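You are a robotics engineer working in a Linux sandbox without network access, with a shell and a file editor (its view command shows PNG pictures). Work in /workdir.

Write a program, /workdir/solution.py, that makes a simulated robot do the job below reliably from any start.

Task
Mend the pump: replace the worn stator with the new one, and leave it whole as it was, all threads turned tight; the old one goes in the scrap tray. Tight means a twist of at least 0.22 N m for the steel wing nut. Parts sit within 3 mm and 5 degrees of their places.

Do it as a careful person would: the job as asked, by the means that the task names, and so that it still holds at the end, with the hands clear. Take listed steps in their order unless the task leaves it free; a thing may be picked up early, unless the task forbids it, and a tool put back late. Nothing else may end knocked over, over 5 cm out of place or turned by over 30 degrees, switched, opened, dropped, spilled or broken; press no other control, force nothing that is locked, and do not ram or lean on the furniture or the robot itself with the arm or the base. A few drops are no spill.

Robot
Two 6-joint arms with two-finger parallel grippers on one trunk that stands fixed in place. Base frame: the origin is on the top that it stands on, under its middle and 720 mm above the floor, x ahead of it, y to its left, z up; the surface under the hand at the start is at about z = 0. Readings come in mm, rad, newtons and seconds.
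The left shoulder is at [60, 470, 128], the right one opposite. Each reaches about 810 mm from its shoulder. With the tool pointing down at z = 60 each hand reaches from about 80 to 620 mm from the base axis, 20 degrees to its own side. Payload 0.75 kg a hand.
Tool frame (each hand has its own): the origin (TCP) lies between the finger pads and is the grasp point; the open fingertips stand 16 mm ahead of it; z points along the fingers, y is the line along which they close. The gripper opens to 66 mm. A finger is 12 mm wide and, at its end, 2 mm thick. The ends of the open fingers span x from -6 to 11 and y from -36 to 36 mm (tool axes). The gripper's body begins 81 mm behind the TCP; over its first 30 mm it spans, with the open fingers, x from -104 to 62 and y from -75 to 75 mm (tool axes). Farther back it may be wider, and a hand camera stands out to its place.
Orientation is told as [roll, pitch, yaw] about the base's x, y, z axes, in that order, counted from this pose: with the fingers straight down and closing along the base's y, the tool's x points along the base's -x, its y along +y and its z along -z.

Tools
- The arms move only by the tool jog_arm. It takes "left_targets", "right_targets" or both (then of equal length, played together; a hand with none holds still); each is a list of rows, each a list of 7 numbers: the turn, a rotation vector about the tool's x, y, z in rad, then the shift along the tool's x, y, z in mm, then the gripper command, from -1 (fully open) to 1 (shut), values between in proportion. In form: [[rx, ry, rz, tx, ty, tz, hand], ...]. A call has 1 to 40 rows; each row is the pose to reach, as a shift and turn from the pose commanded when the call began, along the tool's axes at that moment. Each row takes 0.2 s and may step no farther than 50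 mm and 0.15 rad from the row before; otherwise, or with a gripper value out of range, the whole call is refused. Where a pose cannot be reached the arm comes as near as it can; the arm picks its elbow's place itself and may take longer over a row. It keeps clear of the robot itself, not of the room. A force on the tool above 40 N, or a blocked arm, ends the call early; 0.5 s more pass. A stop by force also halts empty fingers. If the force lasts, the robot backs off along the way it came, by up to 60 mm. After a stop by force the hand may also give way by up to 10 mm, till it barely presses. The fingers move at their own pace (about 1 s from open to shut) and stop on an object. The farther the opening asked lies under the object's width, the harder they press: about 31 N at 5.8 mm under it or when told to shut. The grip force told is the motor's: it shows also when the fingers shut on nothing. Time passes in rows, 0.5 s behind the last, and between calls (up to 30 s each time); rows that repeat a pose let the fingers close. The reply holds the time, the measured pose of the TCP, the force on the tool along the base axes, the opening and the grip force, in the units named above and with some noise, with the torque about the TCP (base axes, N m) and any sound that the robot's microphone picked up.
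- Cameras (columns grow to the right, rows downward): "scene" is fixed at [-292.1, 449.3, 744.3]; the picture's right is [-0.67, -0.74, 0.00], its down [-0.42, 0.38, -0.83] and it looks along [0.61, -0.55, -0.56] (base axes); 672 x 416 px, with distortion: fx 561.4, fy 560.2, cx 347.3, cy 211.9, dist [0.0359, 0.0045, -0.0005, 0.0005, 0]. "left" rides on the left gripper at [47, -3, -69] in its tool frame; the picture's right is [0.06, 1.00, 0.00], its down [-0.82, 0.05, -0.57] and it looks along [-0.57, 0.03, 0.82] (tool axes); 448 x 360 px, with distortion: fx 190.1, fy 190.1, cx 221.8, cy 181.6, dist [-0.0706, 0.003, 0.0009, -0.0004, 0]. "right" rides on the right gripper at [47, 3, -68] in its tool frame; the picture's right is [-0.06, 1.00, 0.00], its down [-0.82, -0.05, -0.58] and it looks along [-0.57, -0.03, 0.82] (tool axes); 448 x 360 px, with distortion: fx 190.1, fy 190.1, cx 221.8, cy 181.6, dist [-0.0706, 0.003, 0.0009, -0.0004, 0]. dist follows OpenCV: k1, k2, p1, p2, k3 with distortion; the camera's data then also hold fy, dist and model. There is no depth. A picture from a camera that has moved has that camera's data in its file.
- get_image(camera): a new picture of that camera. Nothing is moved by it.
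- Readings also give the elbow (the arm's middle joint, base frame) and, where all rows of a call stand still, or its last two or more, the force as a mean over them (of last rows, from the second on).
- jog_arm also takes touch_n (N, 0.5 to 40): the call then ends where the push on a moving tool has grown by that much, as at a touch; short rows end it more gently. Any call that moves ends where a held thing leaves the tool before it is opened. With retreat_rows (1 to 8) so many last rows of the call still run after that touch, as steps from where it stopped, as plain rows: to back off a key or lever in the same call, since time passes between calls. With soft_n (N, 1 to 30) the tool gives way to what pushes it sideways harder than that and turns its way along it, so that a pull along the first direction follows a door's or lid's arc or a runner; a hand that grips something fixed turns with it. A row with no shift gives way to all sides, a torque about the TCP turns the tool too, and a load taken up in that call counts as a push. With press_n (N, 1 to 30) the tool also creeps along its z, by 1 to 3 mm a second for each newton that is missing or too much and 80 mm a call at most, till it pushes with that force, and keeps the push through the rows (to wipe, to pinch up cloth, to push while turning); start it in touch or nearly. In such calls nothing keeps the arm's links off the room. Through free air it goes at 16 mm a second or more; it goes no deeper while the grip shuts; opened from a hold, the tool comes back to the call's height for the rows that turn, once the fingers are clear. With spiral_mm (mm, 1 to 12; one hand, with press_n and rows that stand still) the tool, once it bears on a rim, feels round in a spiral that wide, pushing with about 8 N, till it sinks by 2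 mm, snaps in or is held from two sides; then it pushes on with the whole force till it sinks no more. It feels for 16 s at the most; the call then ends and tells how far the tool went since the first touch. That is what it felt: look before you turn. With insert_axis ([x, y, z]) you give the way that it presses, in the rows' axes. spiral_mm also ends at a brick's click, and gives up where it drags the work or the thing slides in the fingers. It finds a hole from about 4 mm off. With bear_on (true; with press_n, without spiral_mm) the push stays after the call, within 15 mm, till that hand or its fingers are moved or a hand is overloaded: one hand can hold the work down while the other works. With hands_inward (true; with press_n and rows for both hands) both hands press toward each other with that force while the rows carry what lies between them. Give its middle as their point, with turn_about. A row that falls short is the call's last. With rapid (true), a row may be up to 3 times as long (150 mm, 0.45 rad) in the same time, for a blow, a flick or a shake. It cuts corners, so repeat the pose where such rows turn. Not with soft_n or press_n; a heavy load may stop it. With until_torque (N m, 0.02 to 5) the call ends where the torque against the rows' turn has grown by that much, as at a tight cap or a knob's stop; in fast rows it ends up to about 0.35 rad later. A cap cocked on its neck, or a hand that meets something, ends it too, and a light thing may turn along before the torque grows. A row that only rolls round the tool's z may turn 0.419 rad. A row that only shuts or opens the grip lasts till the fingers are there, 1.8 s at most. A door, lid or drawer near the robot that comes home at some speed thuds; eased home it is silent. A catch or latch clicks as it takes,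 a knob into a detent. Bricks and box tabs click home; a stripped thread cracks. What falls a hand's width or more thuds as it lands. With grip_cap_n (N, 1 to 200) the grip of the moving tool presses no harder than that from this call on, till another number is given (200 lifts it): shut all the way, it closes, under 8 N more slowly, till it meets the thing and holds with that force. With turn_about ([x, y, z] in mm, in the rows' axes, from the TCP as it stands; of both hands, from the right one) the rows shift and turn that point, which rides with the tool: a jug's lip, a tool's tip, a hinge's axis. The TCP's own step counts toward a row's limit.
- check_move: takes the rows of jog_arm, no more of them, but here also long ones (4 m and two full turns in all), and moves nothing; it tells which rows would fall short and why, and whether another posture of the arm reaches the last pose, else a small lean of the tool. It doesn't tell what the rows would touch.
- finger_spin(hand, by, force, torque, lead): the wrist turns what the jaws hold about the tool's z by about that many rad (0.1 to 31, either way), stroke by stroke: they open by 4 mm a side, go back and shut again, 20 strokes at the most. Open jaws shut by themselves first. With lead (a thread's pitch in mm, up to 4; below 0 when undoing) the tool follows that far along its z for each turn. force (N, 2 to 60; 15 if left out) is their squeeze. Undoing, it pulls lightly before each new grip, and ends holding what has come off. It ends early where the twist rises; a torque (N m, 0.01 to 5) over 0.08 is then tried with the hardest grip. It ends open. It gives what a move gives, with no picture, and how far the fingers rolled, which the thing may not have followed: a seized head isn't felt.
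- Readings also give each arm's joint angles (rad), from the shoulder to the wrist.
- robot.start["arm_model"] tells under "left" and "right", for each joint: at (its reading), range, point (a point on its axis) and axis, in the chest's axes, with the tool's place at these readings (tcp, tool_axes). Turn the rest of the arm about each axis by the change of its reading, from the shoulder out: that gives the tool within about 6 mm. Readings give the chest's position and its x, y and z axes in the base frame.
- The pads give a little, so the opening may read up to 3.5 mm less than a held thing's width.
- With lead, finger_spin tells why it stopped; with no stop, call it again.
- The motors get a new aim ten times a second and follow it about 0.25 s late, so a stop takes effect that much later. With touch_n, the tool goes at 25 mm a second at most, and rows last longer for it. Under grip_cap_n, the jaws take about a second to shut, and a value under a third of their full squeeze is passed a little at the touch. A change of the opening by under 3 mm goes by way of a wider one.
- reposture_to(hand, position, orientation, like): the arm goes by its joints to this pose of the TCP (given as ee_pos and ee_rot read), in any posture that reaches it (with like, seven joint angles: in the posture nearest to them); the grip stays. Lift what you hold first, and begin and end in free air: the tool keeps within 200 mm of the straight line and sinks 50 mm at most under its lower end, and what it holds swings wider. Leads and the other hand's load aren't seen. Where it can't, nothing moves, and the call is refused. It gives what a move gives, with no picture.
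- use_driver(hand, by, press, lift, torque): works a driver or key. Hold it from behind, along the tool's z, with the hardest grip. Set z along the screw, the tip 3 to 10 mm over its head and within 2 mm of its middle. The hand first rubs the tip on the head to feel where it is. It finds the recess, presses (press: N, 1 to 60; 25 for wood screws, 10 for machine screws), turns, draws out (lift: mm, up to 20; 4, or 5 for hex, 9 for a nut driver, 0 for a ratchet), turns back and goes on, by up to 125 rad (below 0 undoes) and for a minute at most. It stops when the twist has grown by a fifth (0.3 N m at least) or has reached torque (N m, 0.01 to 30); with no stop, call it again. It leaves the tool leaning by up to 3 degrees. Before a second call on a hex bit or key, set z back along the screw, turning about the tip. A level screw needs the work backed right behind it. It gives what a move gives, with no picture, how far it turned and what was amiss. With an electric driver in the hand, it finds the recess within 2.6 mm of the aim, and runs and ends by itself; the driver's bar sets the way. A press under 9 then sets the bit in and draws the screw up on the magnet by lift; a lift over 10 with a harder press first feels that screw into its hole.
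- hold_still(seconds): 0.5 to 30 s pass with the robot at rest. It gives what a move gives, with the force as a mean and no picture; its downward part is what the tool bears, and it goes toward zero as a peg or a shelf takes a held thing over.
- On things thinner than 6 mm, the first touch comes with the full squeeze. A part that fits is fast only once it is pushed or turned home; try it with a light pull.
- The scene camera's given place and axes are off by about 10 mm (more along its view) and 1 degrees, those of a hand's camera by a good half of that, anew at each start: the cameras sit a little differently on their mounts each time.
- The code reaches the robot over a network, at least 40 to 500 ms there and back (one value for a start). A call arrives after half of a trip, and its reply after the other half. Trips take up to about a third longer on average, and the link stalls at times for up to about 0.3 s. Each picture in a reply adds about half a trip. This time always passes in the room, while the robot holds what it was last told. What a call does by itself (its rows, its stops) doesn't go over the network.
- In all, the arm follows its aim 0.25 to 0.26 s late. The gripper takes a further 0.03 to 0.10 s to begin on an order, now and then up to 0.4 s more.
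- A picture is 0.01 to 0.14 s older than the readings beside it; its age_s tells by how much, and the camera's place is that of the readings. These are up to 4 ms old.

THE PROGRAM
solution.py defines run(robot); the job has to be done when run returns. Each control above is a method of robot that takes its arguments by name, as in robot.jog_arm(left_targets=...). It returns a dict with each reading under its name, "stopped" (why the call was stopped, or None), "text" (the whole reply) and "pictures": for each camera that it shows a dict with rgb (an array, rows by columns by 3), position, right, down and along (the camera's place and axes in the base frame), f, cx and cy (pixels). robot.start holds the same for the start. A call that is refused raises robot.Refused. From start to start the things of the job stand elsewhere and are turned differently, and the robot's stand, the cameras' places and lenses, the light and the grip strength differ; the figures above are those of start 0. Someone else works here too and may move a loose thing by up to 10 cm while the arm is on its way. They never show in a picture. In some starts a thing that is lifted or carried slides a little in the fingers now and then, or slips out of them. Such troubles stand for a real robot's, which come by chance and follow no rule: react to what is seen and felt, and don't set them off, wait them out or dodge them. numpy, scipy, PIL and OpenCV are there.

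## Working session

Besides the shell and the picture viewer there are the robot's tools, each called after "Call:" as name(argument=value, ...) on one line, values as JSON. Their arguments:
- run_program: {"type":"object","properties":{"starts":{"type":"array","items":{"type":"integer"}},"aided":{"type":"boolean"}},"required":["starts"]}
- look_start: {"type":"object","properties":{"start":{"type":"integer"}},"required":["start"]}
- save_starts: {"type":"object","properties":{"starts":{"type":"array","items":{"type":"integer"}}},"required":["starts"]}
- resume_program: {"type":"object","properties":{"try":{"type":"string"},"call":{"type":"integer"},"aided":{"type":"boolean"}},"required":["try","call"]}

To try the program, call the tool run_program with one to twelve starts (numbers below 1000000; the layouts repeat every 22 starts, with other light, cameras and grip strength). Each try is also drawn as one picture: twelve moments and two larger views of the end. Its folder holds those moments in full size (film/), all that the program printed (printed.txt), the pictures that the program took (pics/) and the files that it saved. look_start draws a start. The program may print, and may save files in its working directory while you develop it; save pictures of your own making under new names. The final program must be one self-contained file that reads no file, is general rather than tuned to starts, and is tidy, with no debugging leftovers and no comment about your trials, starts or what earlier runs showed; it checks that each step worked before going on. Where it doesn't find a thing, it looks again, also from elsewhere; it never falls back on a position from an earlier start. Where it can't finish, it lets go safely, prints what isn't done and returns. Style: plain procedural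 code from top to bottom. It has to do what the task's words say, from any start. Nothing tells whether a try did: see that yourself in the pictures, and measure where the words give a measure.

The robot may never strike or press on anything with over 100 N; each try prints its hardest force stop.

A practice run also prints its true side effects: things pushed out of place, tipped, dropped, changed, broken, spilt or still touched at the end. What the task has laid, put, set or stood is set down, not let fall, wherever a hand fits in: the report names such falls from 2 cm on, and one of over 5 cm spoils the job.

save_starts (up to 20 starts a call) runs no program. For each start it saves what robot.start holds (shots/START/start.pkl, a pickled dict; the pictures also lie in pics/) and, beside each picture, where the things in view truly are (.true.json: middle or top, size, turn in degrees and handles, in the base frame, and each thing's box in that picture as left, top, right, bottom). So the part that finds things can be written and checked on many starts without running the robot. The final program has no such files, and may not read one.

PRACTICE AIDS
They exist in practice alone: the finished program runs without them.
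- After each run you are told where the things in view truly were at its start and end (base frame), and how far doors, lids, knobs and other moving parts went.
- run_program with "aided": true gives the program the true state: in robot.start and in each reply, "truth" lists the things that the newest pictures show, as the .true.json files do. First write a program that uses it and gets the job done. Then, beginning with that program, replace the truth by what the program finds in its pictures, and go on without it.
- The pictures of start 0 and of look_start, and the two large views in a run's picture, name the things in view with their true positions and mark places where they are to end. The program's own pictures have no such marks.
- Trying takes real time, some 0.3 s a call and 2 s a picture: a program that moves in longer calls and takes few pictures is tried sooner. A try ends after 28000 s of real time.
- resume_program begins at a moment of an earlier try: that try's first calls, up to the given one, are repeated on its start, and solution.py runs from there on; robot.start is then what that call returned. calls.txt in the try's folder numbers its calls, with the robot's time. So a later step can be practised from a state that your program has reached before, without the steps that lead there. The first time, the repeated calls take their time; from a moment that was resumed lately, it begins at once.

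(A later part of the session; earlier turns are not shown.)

View /tmp/a.png

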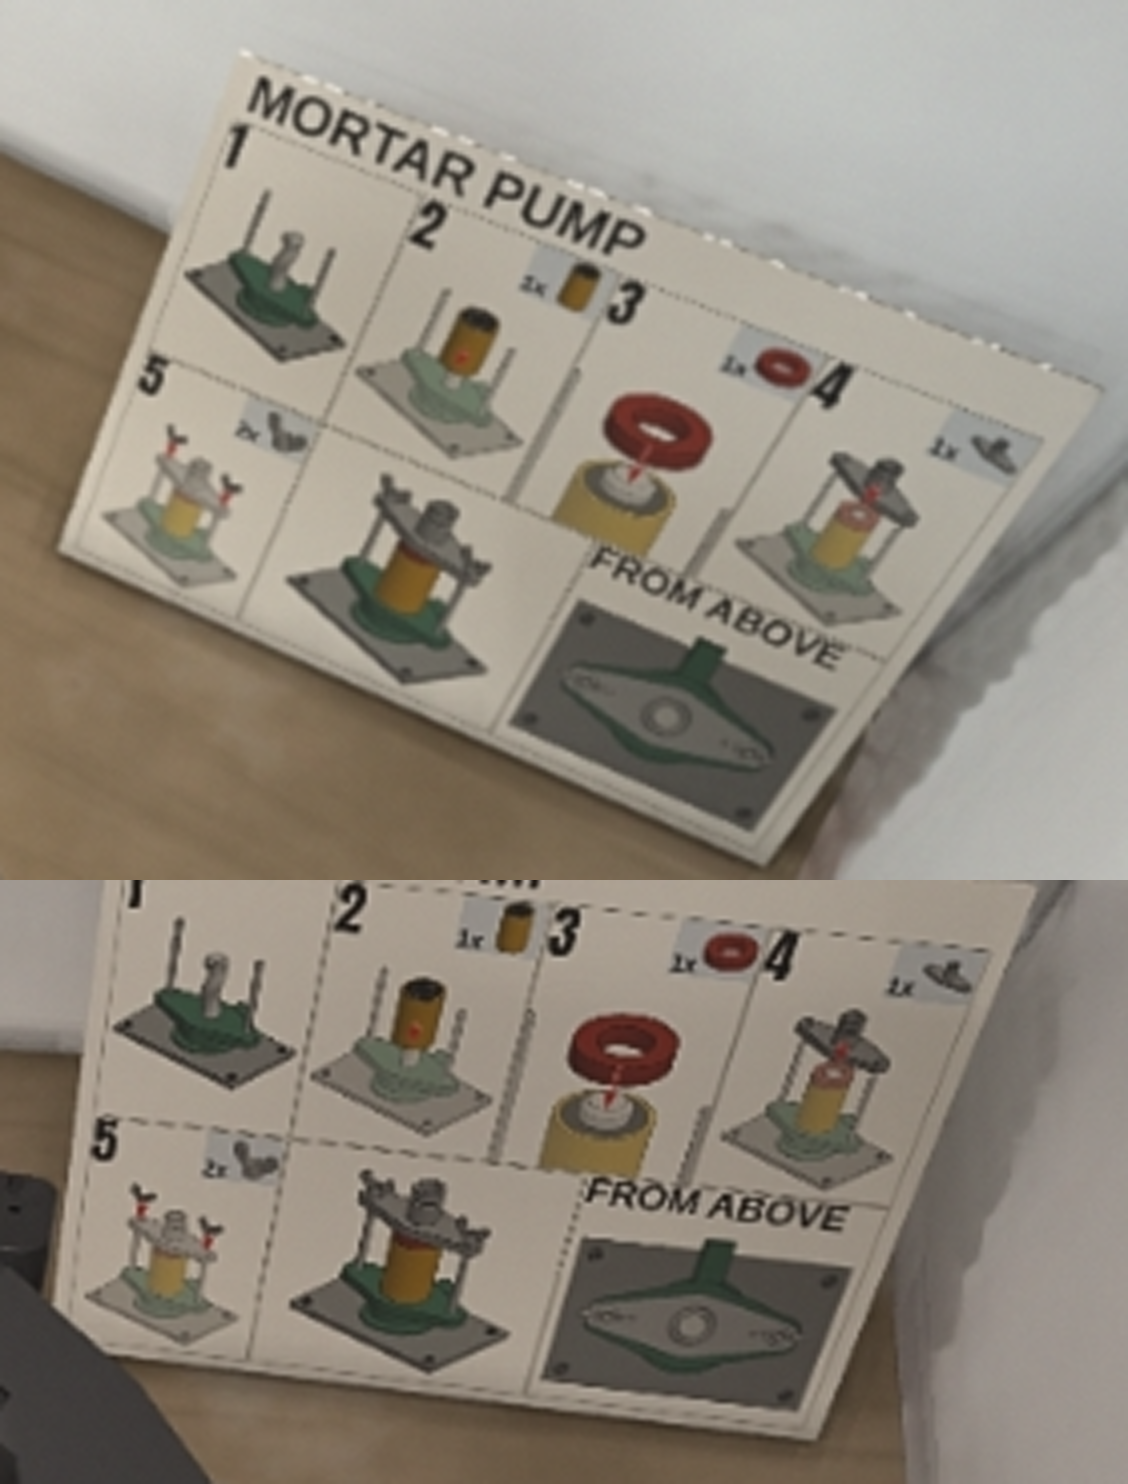

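View /tmp/b.png

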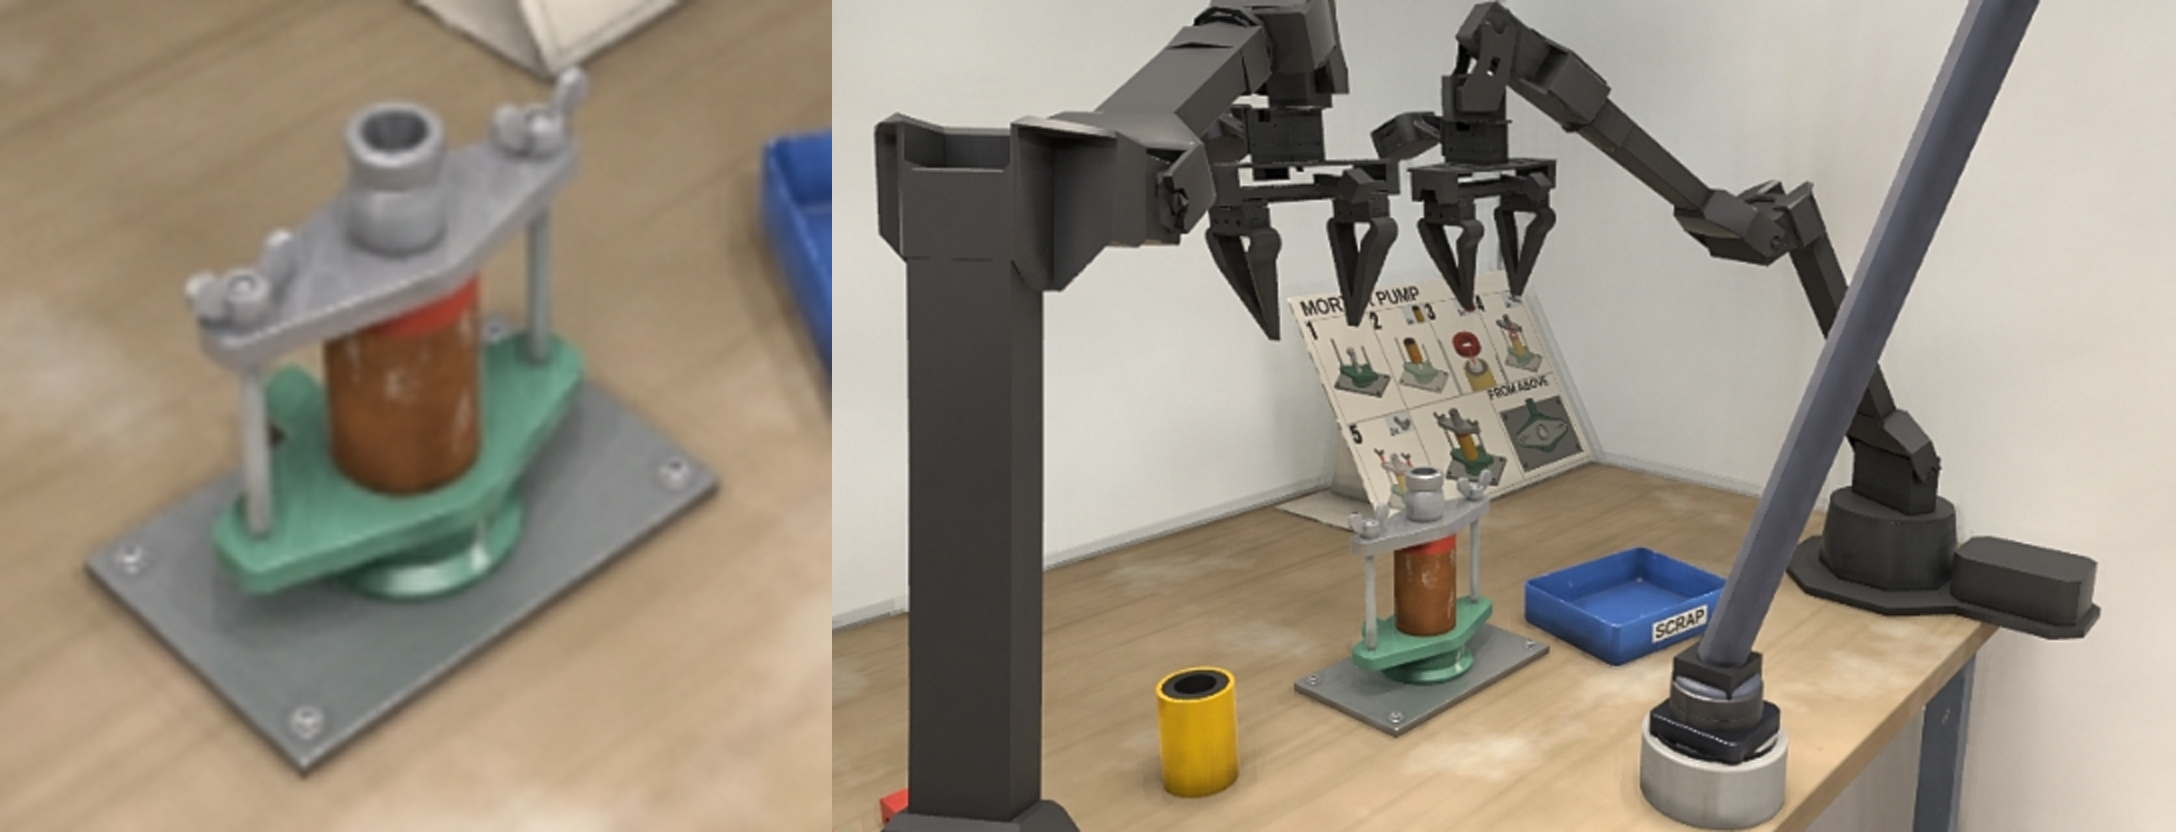

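```bash
cd /workdir; mkdir -p dev; cat > solution.py <<'EOF'
import numpy as np, os, time, pickle, sys
from scipy.spatial.transform import Rotation as Rot
R0=np.diag([-1.,1.,-1.])
def pose(r,h):
    return np.array(r[h+'_ee_pos'],float), Rot.from_euler('xyz',r[h+'_ee_rot']).as_matrix()@R0
def run(robot):
    print(os.getcwd(), os.listdir('.'), os.path.exists('/workdir/dev'), sys.version, os.cpu_count())
    print([a for a in dir(robot) if not a.startswith('__')])
    print(robot.start.keys())
    print(robot.start.get('truth'))
    st={'r':robot.start}
    cmd={h:pose(robot.start,h) for h in ('left','right')}
    log=[]
    def go(h,p,R,g=-1,**kw):
        p0,Rc=cmd[h]
        d=Rc.T@(np.array(p,float)-p0); w=Rot.from_matrix(Rc.T@R).as_rotvec()
        n=int(max(np.linalg.norm(d)/30,np.linalg.norm(w)/0.12))+1
        rows=[list(w*k/n)+list(d*k/n)+[g] for k in range(1,n+1)]
        rows+= [rows[-1]]*2
        t=time.time()
        r=robot.jog_arm(**{h+'_targets':rows},**kw)
        cmd[h]=(np.array(p,float),R)
        pm,Rm=pose(r,h)
        print(h,'cmd',p,'err',np.round(pm-p,1),np.round(np.degrees(Rot.from_matrix(Rm@R.T).as_rotvec()),2),'F',r[h+'_contact_force'],r['stopped'],list(r['pictures'].keys()),'t',r['time_s'],round(time.time()-t,2))
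        st['r']=r
        return r
    def ori(roll,pitch,yaw): return Rot.from_euler('xyz',np.radians([roll,pitch,yaw])).as_matrix()@R0
    def snap(c):
        t=time.time()
        r=robot.get_image(camera=c)
        log.append(dict(r))
        print('snap',c,round(time.time()-t,2),r['time_s'])
        return r
    r=go('right',[260,-300,300],ori(0,0,0))
    print(r['text']); print(r.keys())
    r=go('left',[277,0,260],ori(0,0,0)); r=snap('left'); print(r['text']); print(r.keys())
    r=go('left',[330,0,260],ori(0,0,0)); snap('left')
    r=go('left',[277,62,200],ori(0,0,0)); snap('left')
    r=go('left',[277,62,200],ori(0,0,0),g=1); r=go('left',[277,62,200],ori(0,0,0),g=1); snap('left')
    r=go('left',[277,62,210],ori(0,0,-60)); snap('left')
    r=go('left',[277,62,210],ori(0,0,-120)); snap('left')
    r=go('left',[277,100,230],ori(0,0,-90)); snap('left')
    r=go('left',[277,150,200],ori(0,-20,-90)); snap('left')
    r=go('left',[277,150,150],ori(0,-40,-90)); snap('left')
    r=go('left',[200,120,150],ori(0,-40,-55)); snap('left')
    r=go('right',[277,-200,200],ori(0,0,60)); snap('right')
    r=go('right',[277,-150,150],ori(0,-40,90)); snap('right')
    r=go('right',[220,-110,150],ori(0,-50,60)); snap('right')
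    snap('scene')
    pickle.dump(log,open('log.pkl','wb'))
EOF
```

```text
(no output)
```

Call:
run_program(starts=[0], aided=true)

```text
start 0: the program crashed; ended at 4 s after 3 calls; force stops 0; side effects: none; picture: runs/003_start0/film.png
truly, at the start (base frame, mm): new stator middle [370.0, 200.0, 36.0], turned -101.0 degrees; pump seal ring middle [277.0, 0.0, 122.0], turned -90.0 degrees; pump outlet flange middle [277.0, 0.0, 153.0], turned -90.0 degrees; steel wing nut middle [277.0, 62.0, 151.0], turned -90.0 degrees; steel wing nut middle [277.0, -62.0, 151.0], turned -90.0 degrees; worn stator middle [277.0, 0.0, 80.0], turned -90.0 degrees; scrap tray top [219.0, -249.0, 4.0], turned -120.0 degrees; scrap tray middle [219.0, -249.0, 20.0], turned -120.0 degrees; mould yoke middle [325.0, 369.0, 9.0], turned -90.0 degrees
truly, at the end (base frame, mm): new stator middle [370.0, 200.0, 36.0], turned -101.0 degrees; pump seal ring middle [277.0, 0.0, 122.0], turned -90.0 degrees; pump outlet flange middle [277.0, 0.0, 153.0], turned -90.0 degrees; steel wing nut middle [277.0, 62.0, 151.0], turned -90.0 degrees; steel wing nut middle [277.0, -62.0, 151.0], turned -90.0 degrees; worn stator middle [277.0, 0.0, 80.0], turned -90.0 degrees; scrap tray top [219.0, -249.0, 4.0], turned -120.0 degrees; scrap tray middle [219.0, -249.0, 20.0], turned -120.0 degrees; pump leaflet middle [537.0, -417.0, 133.0], turned -88.0 degrees; mould yoke middle [325.0, 369.0, 9.0], turned -90.0 degrees
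 116.0]}, {'name': 'scrap tray', 'top': [219.0, -249.0, 4.0], 'size': [150.0, 120.0], 'yaw': -120.0}, {'name': 'scrap tray', 'centre': [219.0, -249.0, 20.0], 'size': [160.0, 130.0, 40.0], 'yaw': -120.0, 'tilt': 0, 'foot_top_z': [0.0, 40.0]}, {'name': 'mould yoke', 'centre': [325.0, 369.0, 9.0], 'size': [24.0, 152.0, 18.0], 'yaw': -90.0, 'tilt': 0, 'foot_top_z': [0.0, 18.0]}]
right cmd [260, -300, 300] err [-1.1  0.5 -0.8] [0.17 0.11 0.11] F [1.4, 0.8, 2.3] None [] t 2.2 1.48
time_s: 2.2
left_ee_pos: [270.8, 102.8, 327.5]
left_ee_rot: [0.02, 0.012, -0.005]
left_contact_force: [-1.6, 1.2, -1.5]
left_mean force: [-0.53, 1.27, -1.15]
left_wrist_torque: [-0.02, -0.02, 0.0]
left_opening: 65.8
left_grip_force: 0.0
left_joint angles: [1.049, 0.365, 0.0, 0.721, 0.002, 2.079, 1.044]
left_elbow: [139.6, 330.7, 385.2]
right_ee_pos: [258.9, -299.5, 299.2]
right_ee_rot: [0.003, 0.002, 0.002]
right_contact_force: [1.4, 0.8, 2.3]
right_mean force: [0.77, 0.96, 1.09]
right_wrist_torque: [-0.01, -0.01, -0.05]
right_opening: 66.3
right_grip_force: 0.0
right_joint angles: [0.705, -0.295, 0.0, 1.642, 0.005, 1.794, 0.703]
right_elbow: [34.7, -489.4, 431.4]
right joints allow a turn about the tool's z of: [2.269, -3.665]
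chest position: [0.1, 0.1, 128.0]
chest axes: [[1.0, 0.0, 0.0], [0.0, 1.0, 0.0], [0.0, 0.0, 1.0]]
dict_keys(['stopped', 'text', 'time_s', 'left_ee_pos', 'left_ee_rot', 'left_contact_force', 'left_mean force', 'left_wrist_torque', 'left_opening', 'left_grip_force', 'left_joint angles', 'left_elbow', 'right_ee_pos', 'right_ee_rot', 'right_contact_force', 'right_mean force', 'right_wrist_torque', 'right_opening', 'right_grip_force', 'right_joint angles', 'right_elbow', "right joints allow a turn about the tool's z of", 'chest position', 'chest axes', 'truth', 'pictures'])
left cmd [277, 0, 260] err [ 0.3 29.  24.3] [-0.4  -0.29 -0.12] F [0.1, 1.5, -1.3] None [] t 3.8 1.06
Traceback (most recent call last):
  File "solution.py", line 36, in run
    r=go('left',[277,0,260],ori(0,0,0)); r=snap('left'); print(r['text']); print(r.keys())
                                           ~~~~^^^^^^^^
  File "solution.py", line 32, in snap
    print('snap',c,round(time.time()-t,2),r['time_s'])
                                          ~^^^^^^^^^^
KeyError: 'time_s'
```

```bash
cd /workdir; ls -R runs | head -40; head -c 900 runs/003_start0/printed.txt; echo; cat runs/003_start0/calls.txt
python3 - <<'EOF'
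s=open('solution.py').read()
s=s.replace("""        log.append(dict(r))
        print('snap',c,round(time.time()-t,2),r['time_s'])""","""        log.append((dict(st['r']),dict(r)))
        print('snap',c,round(time.time()-t,2))""")
s=s.replace("    print(robot.start.get('truth'))\n","")
s=s.replace("r=go('right',[260,-300,300],ori(0,0,0))\n    print(r['text']); print(r.keys())","r=go('right',[260,-300,300],ori(0,0,0))")
s=s.replace("r=go('left',[277,0,260],ori(0,0,0)); r=snap('left'); print(r['text']); print(r.keys())\n    r=go('left',[330,0,260],ori(0,0,0)); snap('left')","r=go('left',[277,0,230],ori(0,0,0)); r=snap('left'); print(r['text']); print(r.keys())\n    r=go('left',[300,62,240],ori(0,0,0)); snap('left')")
open('solution.py','w').write(s)
EOF
```

```text
runs:
003_start0

runs/003_start0:
calls.txt
film
film.png
pics
printed.txt
solution.py

runs/003_start0/film:
00_0s.png
01_0s.png
02_0s.png
03_0s.png
04_0s.png
05_0s.png
06_4s.png
07_4s.png
08_4s.png
09_4s.png
10_4s.png
11_4s.png

runs/003_start0/pics:
000_left.json
000_left.png
000_right.json
000_right.png
000_scene.json
000_scene.png
003_left.json
003_left.png
/workdir/runs/003_start0 ['.link', 'solution.py', 'printed.txt', 'pics'] True 3.13.15 (main, Aug  5 2026, 12:25:43) [GCC 15.3.0] 2
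['Refused', '_answer', '_n', 'start']
dict_keys(['stopped', 'text', 'time_s', 'left_ee_pos', 'left_ee_rot', 'left_contact_force', 'left_wrist_torque', 'left_opening', 'left_grip_force', 'left_joint angles', 'left_elbow', 'right_ee_pos', 'right_ee_rot', 'right_contact_force', 'right_wrist_torque', 'right_opening', 'right_grip_force', 'right_joint angles', 'right_elbow', 'chest position', 'chest axes', 'truth', 'pictures', 'arm_model'])
[{'name': 'new stator', 'centre': [370.0, 200.0, 36.0], 'size': [52.0, 52.0, 72.0], 'yaw': -101.0, 'tilt': 0, 'foot_top_z': [0.0, 72.0]}, {'name': 'pump seal ring', 'centre': [277.0, 0.0, 122.0], 'size': [52.0, 52.0, 12.0], 'yaw': -90.0, 'tilt': 0, 'foot_top_z': [116.0, 128.0]}, {'name': 'pump outlet flange', 'centre': [277.0, 0
1 2.2 s jog_arm
2 3.8 s jog_arm
3 3.9 s get_image
```

Call:
run_program(starts=[0], aided=true)

```text
start 0: the program ran to its end; ended at 33 s after 29 calls; force stops 0; side effects: none; picture: runs/004_start0/film.png
truly, at the start (base frame, mm): new stator middle [370.0, 200.0, 36.0], turned -101.0 degrees; pump seal ring middle [277.0, 0.0, 122.0], turned -90.0 degrees; pump outlet flange middle [277.0, 0.0, 153.0], turned -90.0 degrees; steel wing nut middle [277.0, 62.0, 151.0], turned -90.0 degrees; steel wing nut middle [277.0, -62.0, 151.0], turned -90.0 degrees; worn stator middle [277.0, 0.0, 80.0], turned -90.0 degrees; scrap tray top [219.0, -249.0, 4.0], turned -120.0 degrees; scrap tray middle [219.0, -249.0, 20.0], turned -120.0 degrees; mould yoke middle [325.0, 369.0, 9.0], turned -90.0 degrees
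truly, at the end (base frame, mm): new stator middle [370.0, 200.0, 36.0], turned -101.0 degrees; pump seal ring middle [277.0, 0.0, 122.0], turned -90.0 degrees; pump outlet flange middle [277.0, 0.0, 153.0], turned -90.0 degrees; steel wing nut middle [277.0, 62.0, 151.0], turned -90.0 degrees; steel wing nut middle [277.0, -62.0, 151.0], turned -90.0 degrees; worn stator middle [277.0, 0.0, 80.0], turned -90.0 degrees; scrap tray top [219.0, -249.0, 4.0], turned -120.0 degrees; scrap tray middle [219.0, -249.0, 20.0], turned -120.0 degrees; mould yoke middle [325.0, 369.0, 9.0], turned -90.0 degrees; mould yoke middle [325.0, 425.0, 9.0], turned -90.0 degrees; mould partition middle [328.0, 487.0, 29.0], turned -90.0 degrees; pump leaflet middle [537.0, -417.0, 133.0], turned -88.0 degrees
/workdir/runs/004_start0 ['.link', 'solution.py', 'printed.txt', 'pics'] True 3.13.15 (main, Aug  5 2026, 12:25:43) [GCC 15.3.0] 2
['Refused', '_answer', '_n', 'start']
dict_keys(['stopped', 'text', 'time_s', 'left_ee_pos', 'left_ee_rot', 'left_contact_force', 'left_wrist_torque', 'left_opening', 'left_grip_force', 'left_joint angles', 'left_elbow', 'right_ee_pos', 'right_ee_rot', 'right_contact_force', 'right_wrist_torque', 'right_opening', 'right_grip_force', 'right_joint angles', 'right_elbow', 'chest position', 'chest axes', 'truth', 'pictures', 'arm_model'])
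right cmd [260, -300, 300] err [-0.8  1.1 -0.7] [ 0.17  0.11 -0.11] F [1.4, 0.8, 2.3] None [] t 2.2 2.07
left cmd [277, 0, 230] err [3.  1.2 1.3] [0.29 0.   0.  ] F [-1.4, 4.7, -3.1] None [] t 4.2 1.84
snap left 0.87
taken
dict_keys(['stopped', 'text', 'taken', 'truth', 'pictures'])
left cmd [300, 62, 240] err [ 0.2 -2.4 -5.9] [0.69 0.34 0.11] F [1.7, -2.8, 0.8] None [] t 6.0 1.2
snap left 1.15
left cmd [277, 62, 200] err [ 2.2  0.5 -5.3] [ 0.8   0.29 -0.12] F [1.7, -3.7, 1.8] None [] t 7.5 1.51
snap left 0.91
left cmd [277, 62, 200] err [ 2.   1.  -5.4] [ 0.69  0.23 -0.06] F [1.2, -2.6, 0.3] None [] t 9.7 1.8
left cmd [277, 62, 200] err [ 1.9  1.  -5.3] [ 0.63  0.23 -0.06] F [1.2, -3.6, 1.3] None [] t 10.9 1.19
snap left 0.87
left cmd [277, 62, 210] err [ 0.8  2.6 -5.5] [0.93 0.34 0.7 ] F [-0.7, 1.0, -1.0] None [] t 13.8 2.07
snap left 1.22
left cmd [277, 62, 210] err [ 1.   1.4 -5.2] [0.5  0.31 0.48] F [0.3, -1.1, 0.6] None [] t 16.8 2.77
snap left 1.14
left cmd [277, 100, 230] err [ 0.  -4.4 -4. ] [ 0.4 -0.  -0.7] F [2.5, -3.4, 1.3] None [] t 18.9 1.81
snap left 1.15
left cmd [277, 150, 200] err [-0.5 -2.4 -2.1] [0.46 0.38 0.14] F [1.4, -2.4, 0.5] None [] t 20.7 1.29
snap left 0.88
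left cmd [277, 150, 150] err [-1.8 -1.3 -0.2] [ 0.29  0.53 -0.34] F [1.8, -1.5, -0.1] None [] t 22.4 1.45
snap left 0.9
left cmd [200, 120, 150] err [ 0.1  4.5 -1.7] [ 0.33 -0.25  0.16] F [-0.3, 2.1, -0.5] None [] t 24.8 1.8
snap left 1.15
right cmd [277, -200, 200] err [ 0.1 -2.3  1.5] [ 0.21  0.14 -0.7 ] F [-0.7, -0.2, -0.4] None [] t 27.7 2.51
snap right 1.26
right cmd [277, -150, 150] err [-0.8  1.9  4.7] [ 0.51 -0.3   0.21] F [0.7, -0.6, 1.0] None [] t 30.5 2.62
snap right 1.85
right cmd [220, -110, 150] err [1.8 0.9 1.5] [-0.03 -0.2  -0.12] F [0.8, 1.4, 1.1] None [] t 32.9 2.4
snap right 0.9
snap scene 1.12
```

```bash
cd /workdir; cat > dev/mont.py <<'EOF'
import sys,cv2,numpy as np,glob,os
def mont(files,out,cols=3,scale=1.0,crop=None):
    ims=[]
    for f in files:
        im=cv2.imread(f) if isinstance(f,str) else f
        if crop: im=im[crop[1]:crop[3],crop[0]:crop[2]]
        im=cv2.resize(im,None,fx=scale,fy=scale,interpolation=cv2.INTER_CUBIC if scale>=1 else cv2.INTER_AREA)
        if isinstance(f,str): cv2.putText(im,os.path.basename(f)[:-4],(3,14),0,0.5,(0,255,255),1)
        ims.append(im)
    h=max(i.shape[0] for i in ims); w=max(i.shape[1] for i in ims)
    rows=(len(ims)+cols-1)//cols
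    M=np.zeros((rows*h,cols*w,3),np.uint8)
    for k,im in enumerate(ims):
        M[k//cols*h:k//cols*h+im.shape[0],k%cols*w:k%cols*w+im.shape[1]]=im
    cv2.imwrite(out,M)
if __name__=='__main__':
    mont(sys.argv[4:],sys.argv[1],int(sys.argv[2]),float(sys.argv[3]))
EOF
ls runs/004_start0/pics/*.png | wc -l; python3 dev/mont.py /tmp/a.png 4 1.0 $(ls runs/004_start0/pics/*.png | grep -v 000_ | grep -v scene)
```

```text
17
```

View /tmp/a.png

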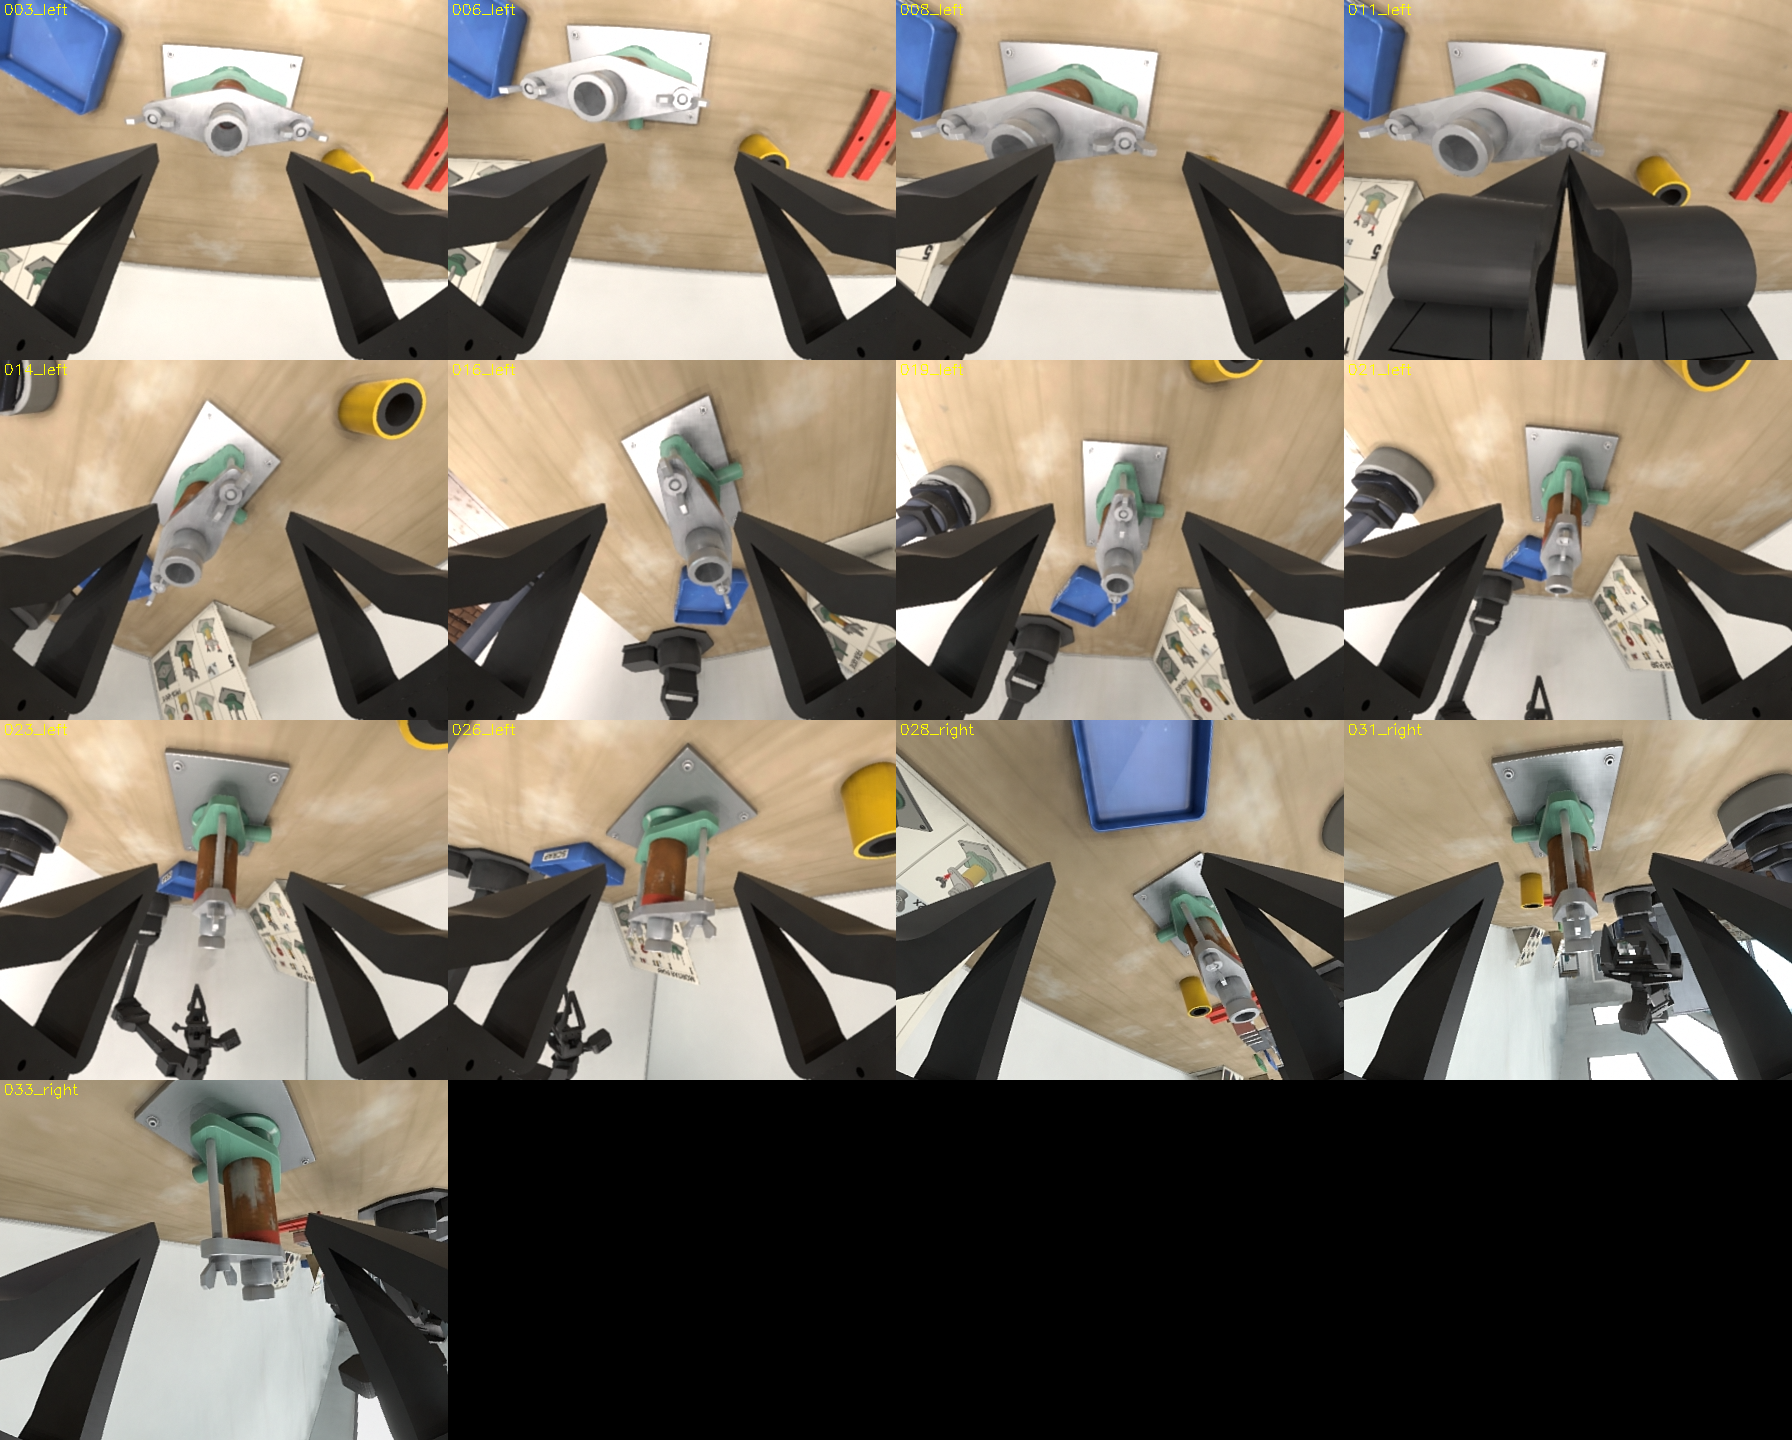

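```bash
cd /workdir; python3 - <<'EOF'
import cv2,numpy as np
P='runs/004_start0/pics/'
def c(n,x0,y0,w,h,s): return cv2.resize(cv2.imread(P+n+'.png')[y0:y0+h,x0:x0+w],None,fx=s,fy=s,interpolation=cv2.INTER_CUBIC)
a=np.hstack([c('033_right',125,0,200,230,4),c('026_left',150,10,200,230,4)])
b=np.hstack([c('006_left',45,10,230,130,4)[:, :920], c('014_left',150,40,170,130,4)])
cv2.imwrite('/tmp/a.png',np.vstack([a,b]))
EOF
```

```text
(no output)
```

View /tmp/a.png

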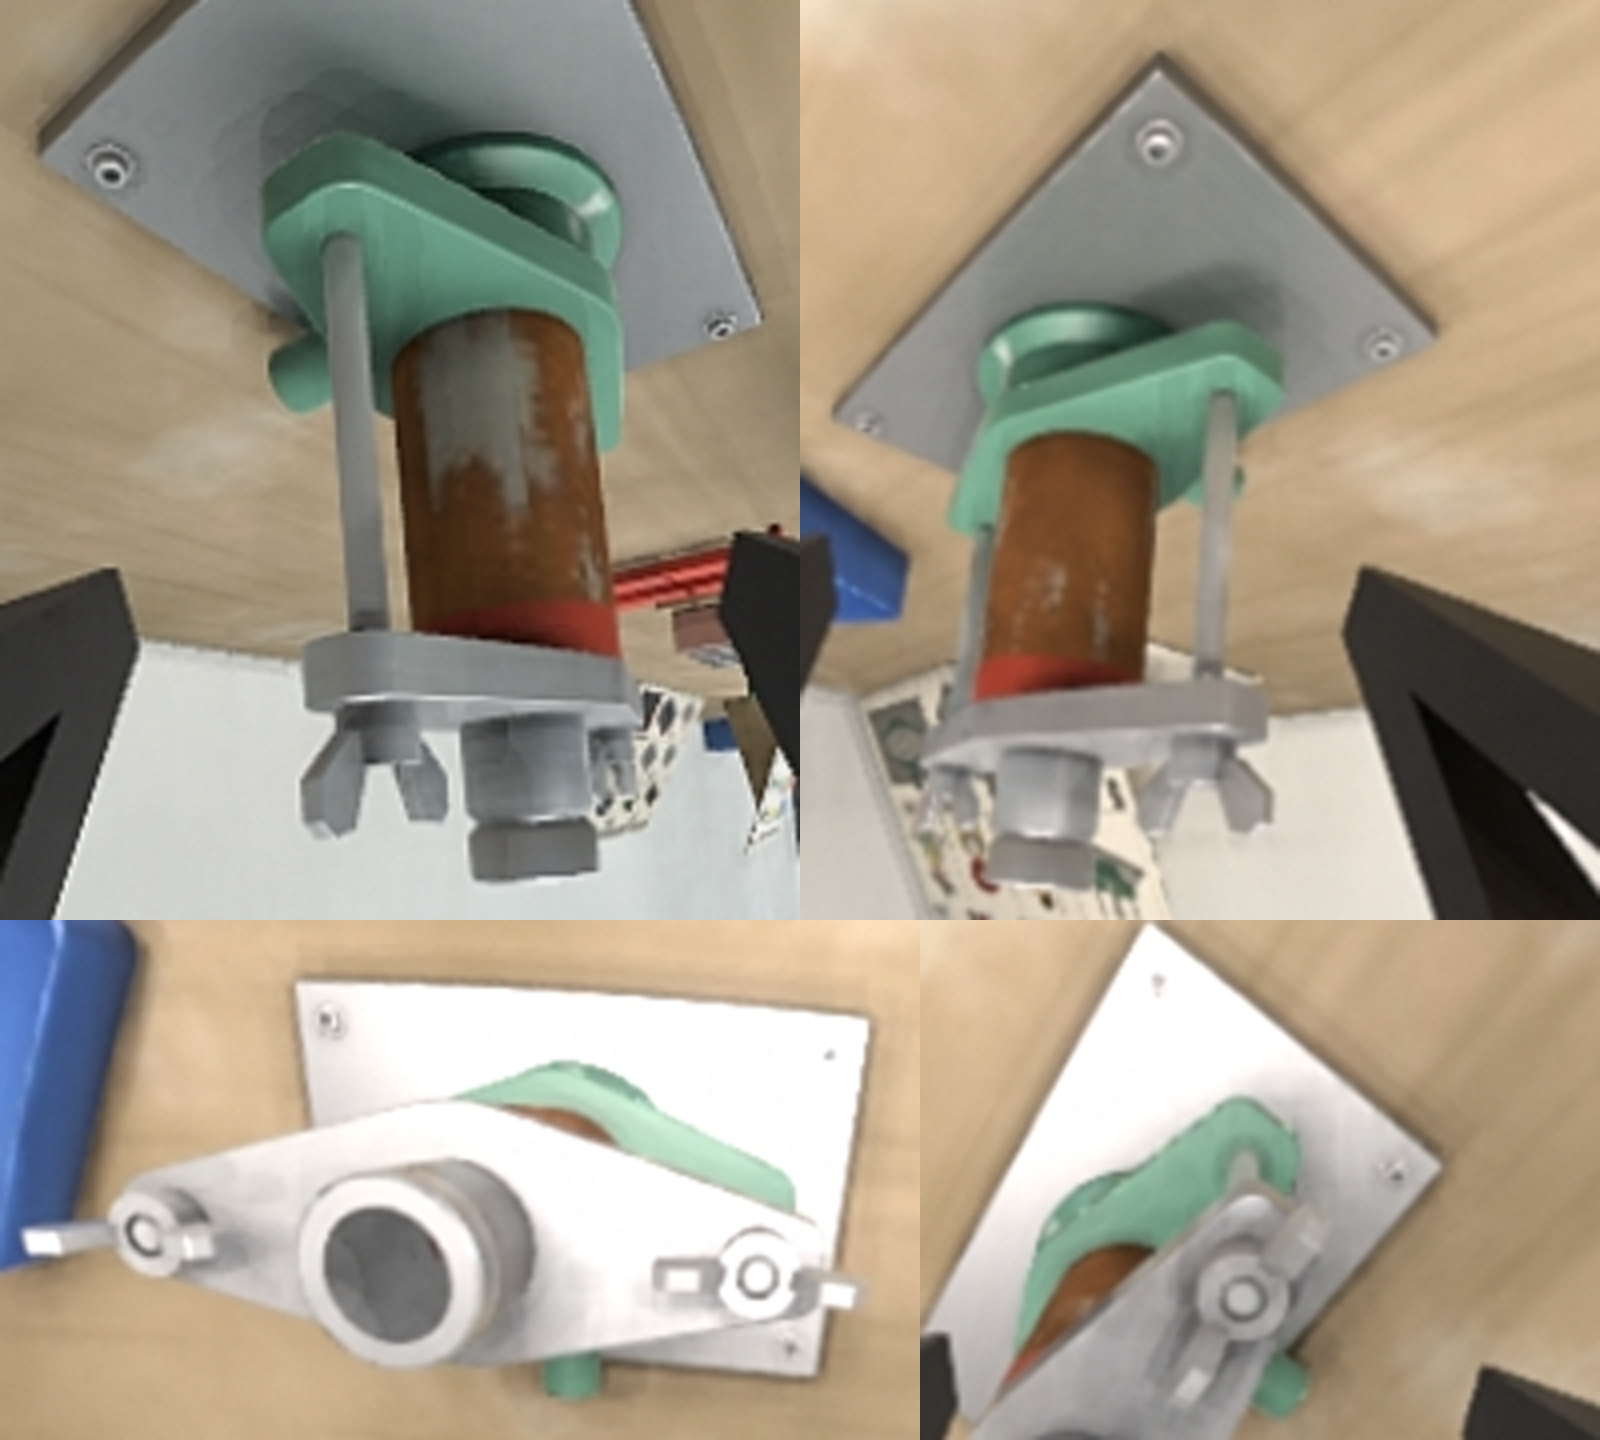

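```bash
cd /workdir; python3 - <<'EOF'
import pickle,numpy as np,cv2,sys
sys.path.insert(0,'dev')
from mont import mont
from scipy.spatial.transform import Rotation as Rot
R0=np.diag([-1.,1.,-1.])
np.set_printoptions(suppress=True,precision=3,linewidth=200)
for i in range(0,26,2):
    s=pickle.load(open(f'shots/{i}/start.pkl','rb'))
    for h in ('left','right'):
        p=np.array(s[h+'_ee_pos']);R=Rot.from_euler('xyz',s[h+'_ee_rot']).as_matrix()@R0
        c=s['pictures'][h]
        print(i,h[0],np.round(R.T@(c['position']-p),1),R.T@c['along'],R.T@c['right'],c['f'],c['fy'],c['cx'],c['cy'],c['dist'][:2],c['rgb'].shape[:2],s[h+'_opening'])
mont([f'shots/{i}/pics/000_right.png' for i in range(1,21)],'/tmp/a.png',5,0.75)
EOF
```

```text
0 l [ 47.6  -2.4 -67.4] [-0.575  0.035  0.817] [ 0.059  0.998 -0.001] 190.1 190.1 221.8 181.6 [-0.071  0.003] (360, 448) 65.8
0 r [ 47.2   1.6 -68. ] [-0.576 -0.033  0.817] [-0.06   0.998 -0.002] 190.1 190.1 221.8 181.6 [-0.071  0.003] (360, 448) 66.3
2 l [ 47.4  -3.6 -67.4] [-0.572  0.035  0.819] [ 0.06   0.998 -0.   ] 190.1 190.1 221.8 181.6 [-0.071  0.003] (360, 448) 66.0
2 r [ 46.4   2.6 -68.4] [-0.573 -0.034  0.819] [-0.059  0.998 -0.   ] 190.1 190.1 221.8 181.6 [-0.071  0.003] (360, 448) 65.7
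4 l [ 47.4  -2.3 -68. ] [-0.574  0.032  0.818] [0.059 0.998 0.002] 190.1 190.1 221.8 181.6 [-0.071  0.003] (360, 448) 66.1
4 r [ 47.7   2.4 -68.5] [-0.573 -0.036  0.818] [-0.061  0.998  0.002] 190.1 190.1 221.8 181.6 [-0.071  0.003] (360, 448) 65.9
6 l [ 46.5  -2.7 -67.2] [-0.575  0.037  0.817] [ 0.063  0.998 -0.   ] 190.1 190.1 221.8 181.6 [-0.071  0.003] (360, 448) 66.0
6 r [ 47.8   3.2 -68.1] [-0.575 -0.033  0.818] [-0.059  0.998 -0.001] 190.1 190.1 221.8 181.6 [-0.071  0.003] (360, 448) 66.1
8 l [ 47.3  -3.6 -67.2] [-0.576  0.035  0.817] [0.06  0.998 0.   ] 190.1 190.1 221.8 181.6 [-0.071  0.003] (360, 448) 66.0
8 r [ 46.5   3.4 -68.1] [-0.575 -0.034  0.818] [-0.061  0.998 -0.001] 190.1 190.1 221.8 181.6 [-0.071  0.003] (360, 448) 66.3
10 l [ 47.2  -3.4 -67.6] [-0.574  0.036  0.818] [ 0.059  0.998 -0.002] 190.1 190.1 221.8 181.6 [-0.071  0.003] (360, 448) 66.1
10 r [ 46.6   3.  -68.5] [-0.574 -0.034  0.818] [-0.061  0.998 -0.001] 190.1 190.1 221.8 181.6 [-0.071  0.003] (360, 448) 66.3
12 l [ 47.3  -2.9 -67.6] [-0.573  0.034  0.819] [0.06  0.998 0.001] 190.1 190.1 221.8 181.6 [-0.071  0.003] (360, 448) 66.0
12 r [ 46.1   2.3 -68.3] [-0.573 -0.034  0.819] [-0.059  0.998  0.001] 190.1 190.1 221.8 181.6 [-0.071  0.003] (360, 448) 66.1
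14 l [ 47.5  -2.6 -67.4] [-0.574  0.037  0.818] [ 0.062  0.998 -0.001] 190.1 190.1 221.8 181.6 [-0.071  0.003] (360, 448) 65.9
14 r [ 47.1   2.  -68.3] [-0.573 -0.033  0.819] [-0.058  0.998 -0.   ] 190.1 190.1 221.8 181.6 [-0.071  0.003] (360, 448) 66.3
16 l [ 47.6  -3.  -67.6] [-0.574  0.034  0.818] [0.059 0.998 0.   ] 190.1 190.1 221.8 181.6 [-0.071  0.003] (360, 448) 65.8
16 r [ 46.6   2.4 -68.4] [-0.574 -0.035  0.818] [-0.061  0.998 -0.   ] 190.1 190.1 221.8 181.6 [-0.071  0.003] (360, 448) 66.4
18 l [ 47.2  -3.6 -67.6] [-0.572  0.033  0.82 ] [0.059 0.998 0.   ] 190.1 190.1 221.8 181.6 [-0.071  0.003] (360, 448) 66.0
18 r [ 46.1   2.6 -68.1] [-0.573 -0.035  0.819] [-0.062  0.998 -0.   ] 190.1 190.1 221.8 181.6 [-0.071  0.003] (360, 448) 66.0
20 l [ 47.1  -2.3 -67.8] [-0.573  0.033  0.819] [0.059 0.998 0.001] 190.1 190.1 221.8 181.6 [-0.071  0.003] (360, 448) 65.8
20 r [ 47.2   2.3 -68.2] [-0.574 -0.035  0.818] [-0.061  0.998 -0.   ] 190.1 190.1 221.8 181.6 [-0.071  0.003] (360, 448) 65.6
22 l [ 47.1  -2.2 -67.2] [-0.572  0.033  0.82 ] [0.059 0.998 0.001] 190.1 190.1 221.8 181.6 [-0.071  0.003] (360, 448) 65.7
22 r [ 47.3   2.  -68.4] [-0.571 -0.034  0.82 ] [-0.058  0.998  0.002] 190.1 190.1 221.8 181.6 [-0.071  0.003] (360, 448) 65.9
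24 l [ 47.1  -2.  -67.5] [-0.573  0.036  0.819] [ 0.06   0.998 -0.002] 190.1 190.1 221.8 181.6 [-0.071  0.003] (360, 448) 65.9
24 r [ 47.6   2.4 -68.2] [-0.574 -0.033  0.818] [-0.059  0.998 -0.001] 190.1 190.1 221.8 181.6 [-0.071  0.003] (360, 448) 66.2
```

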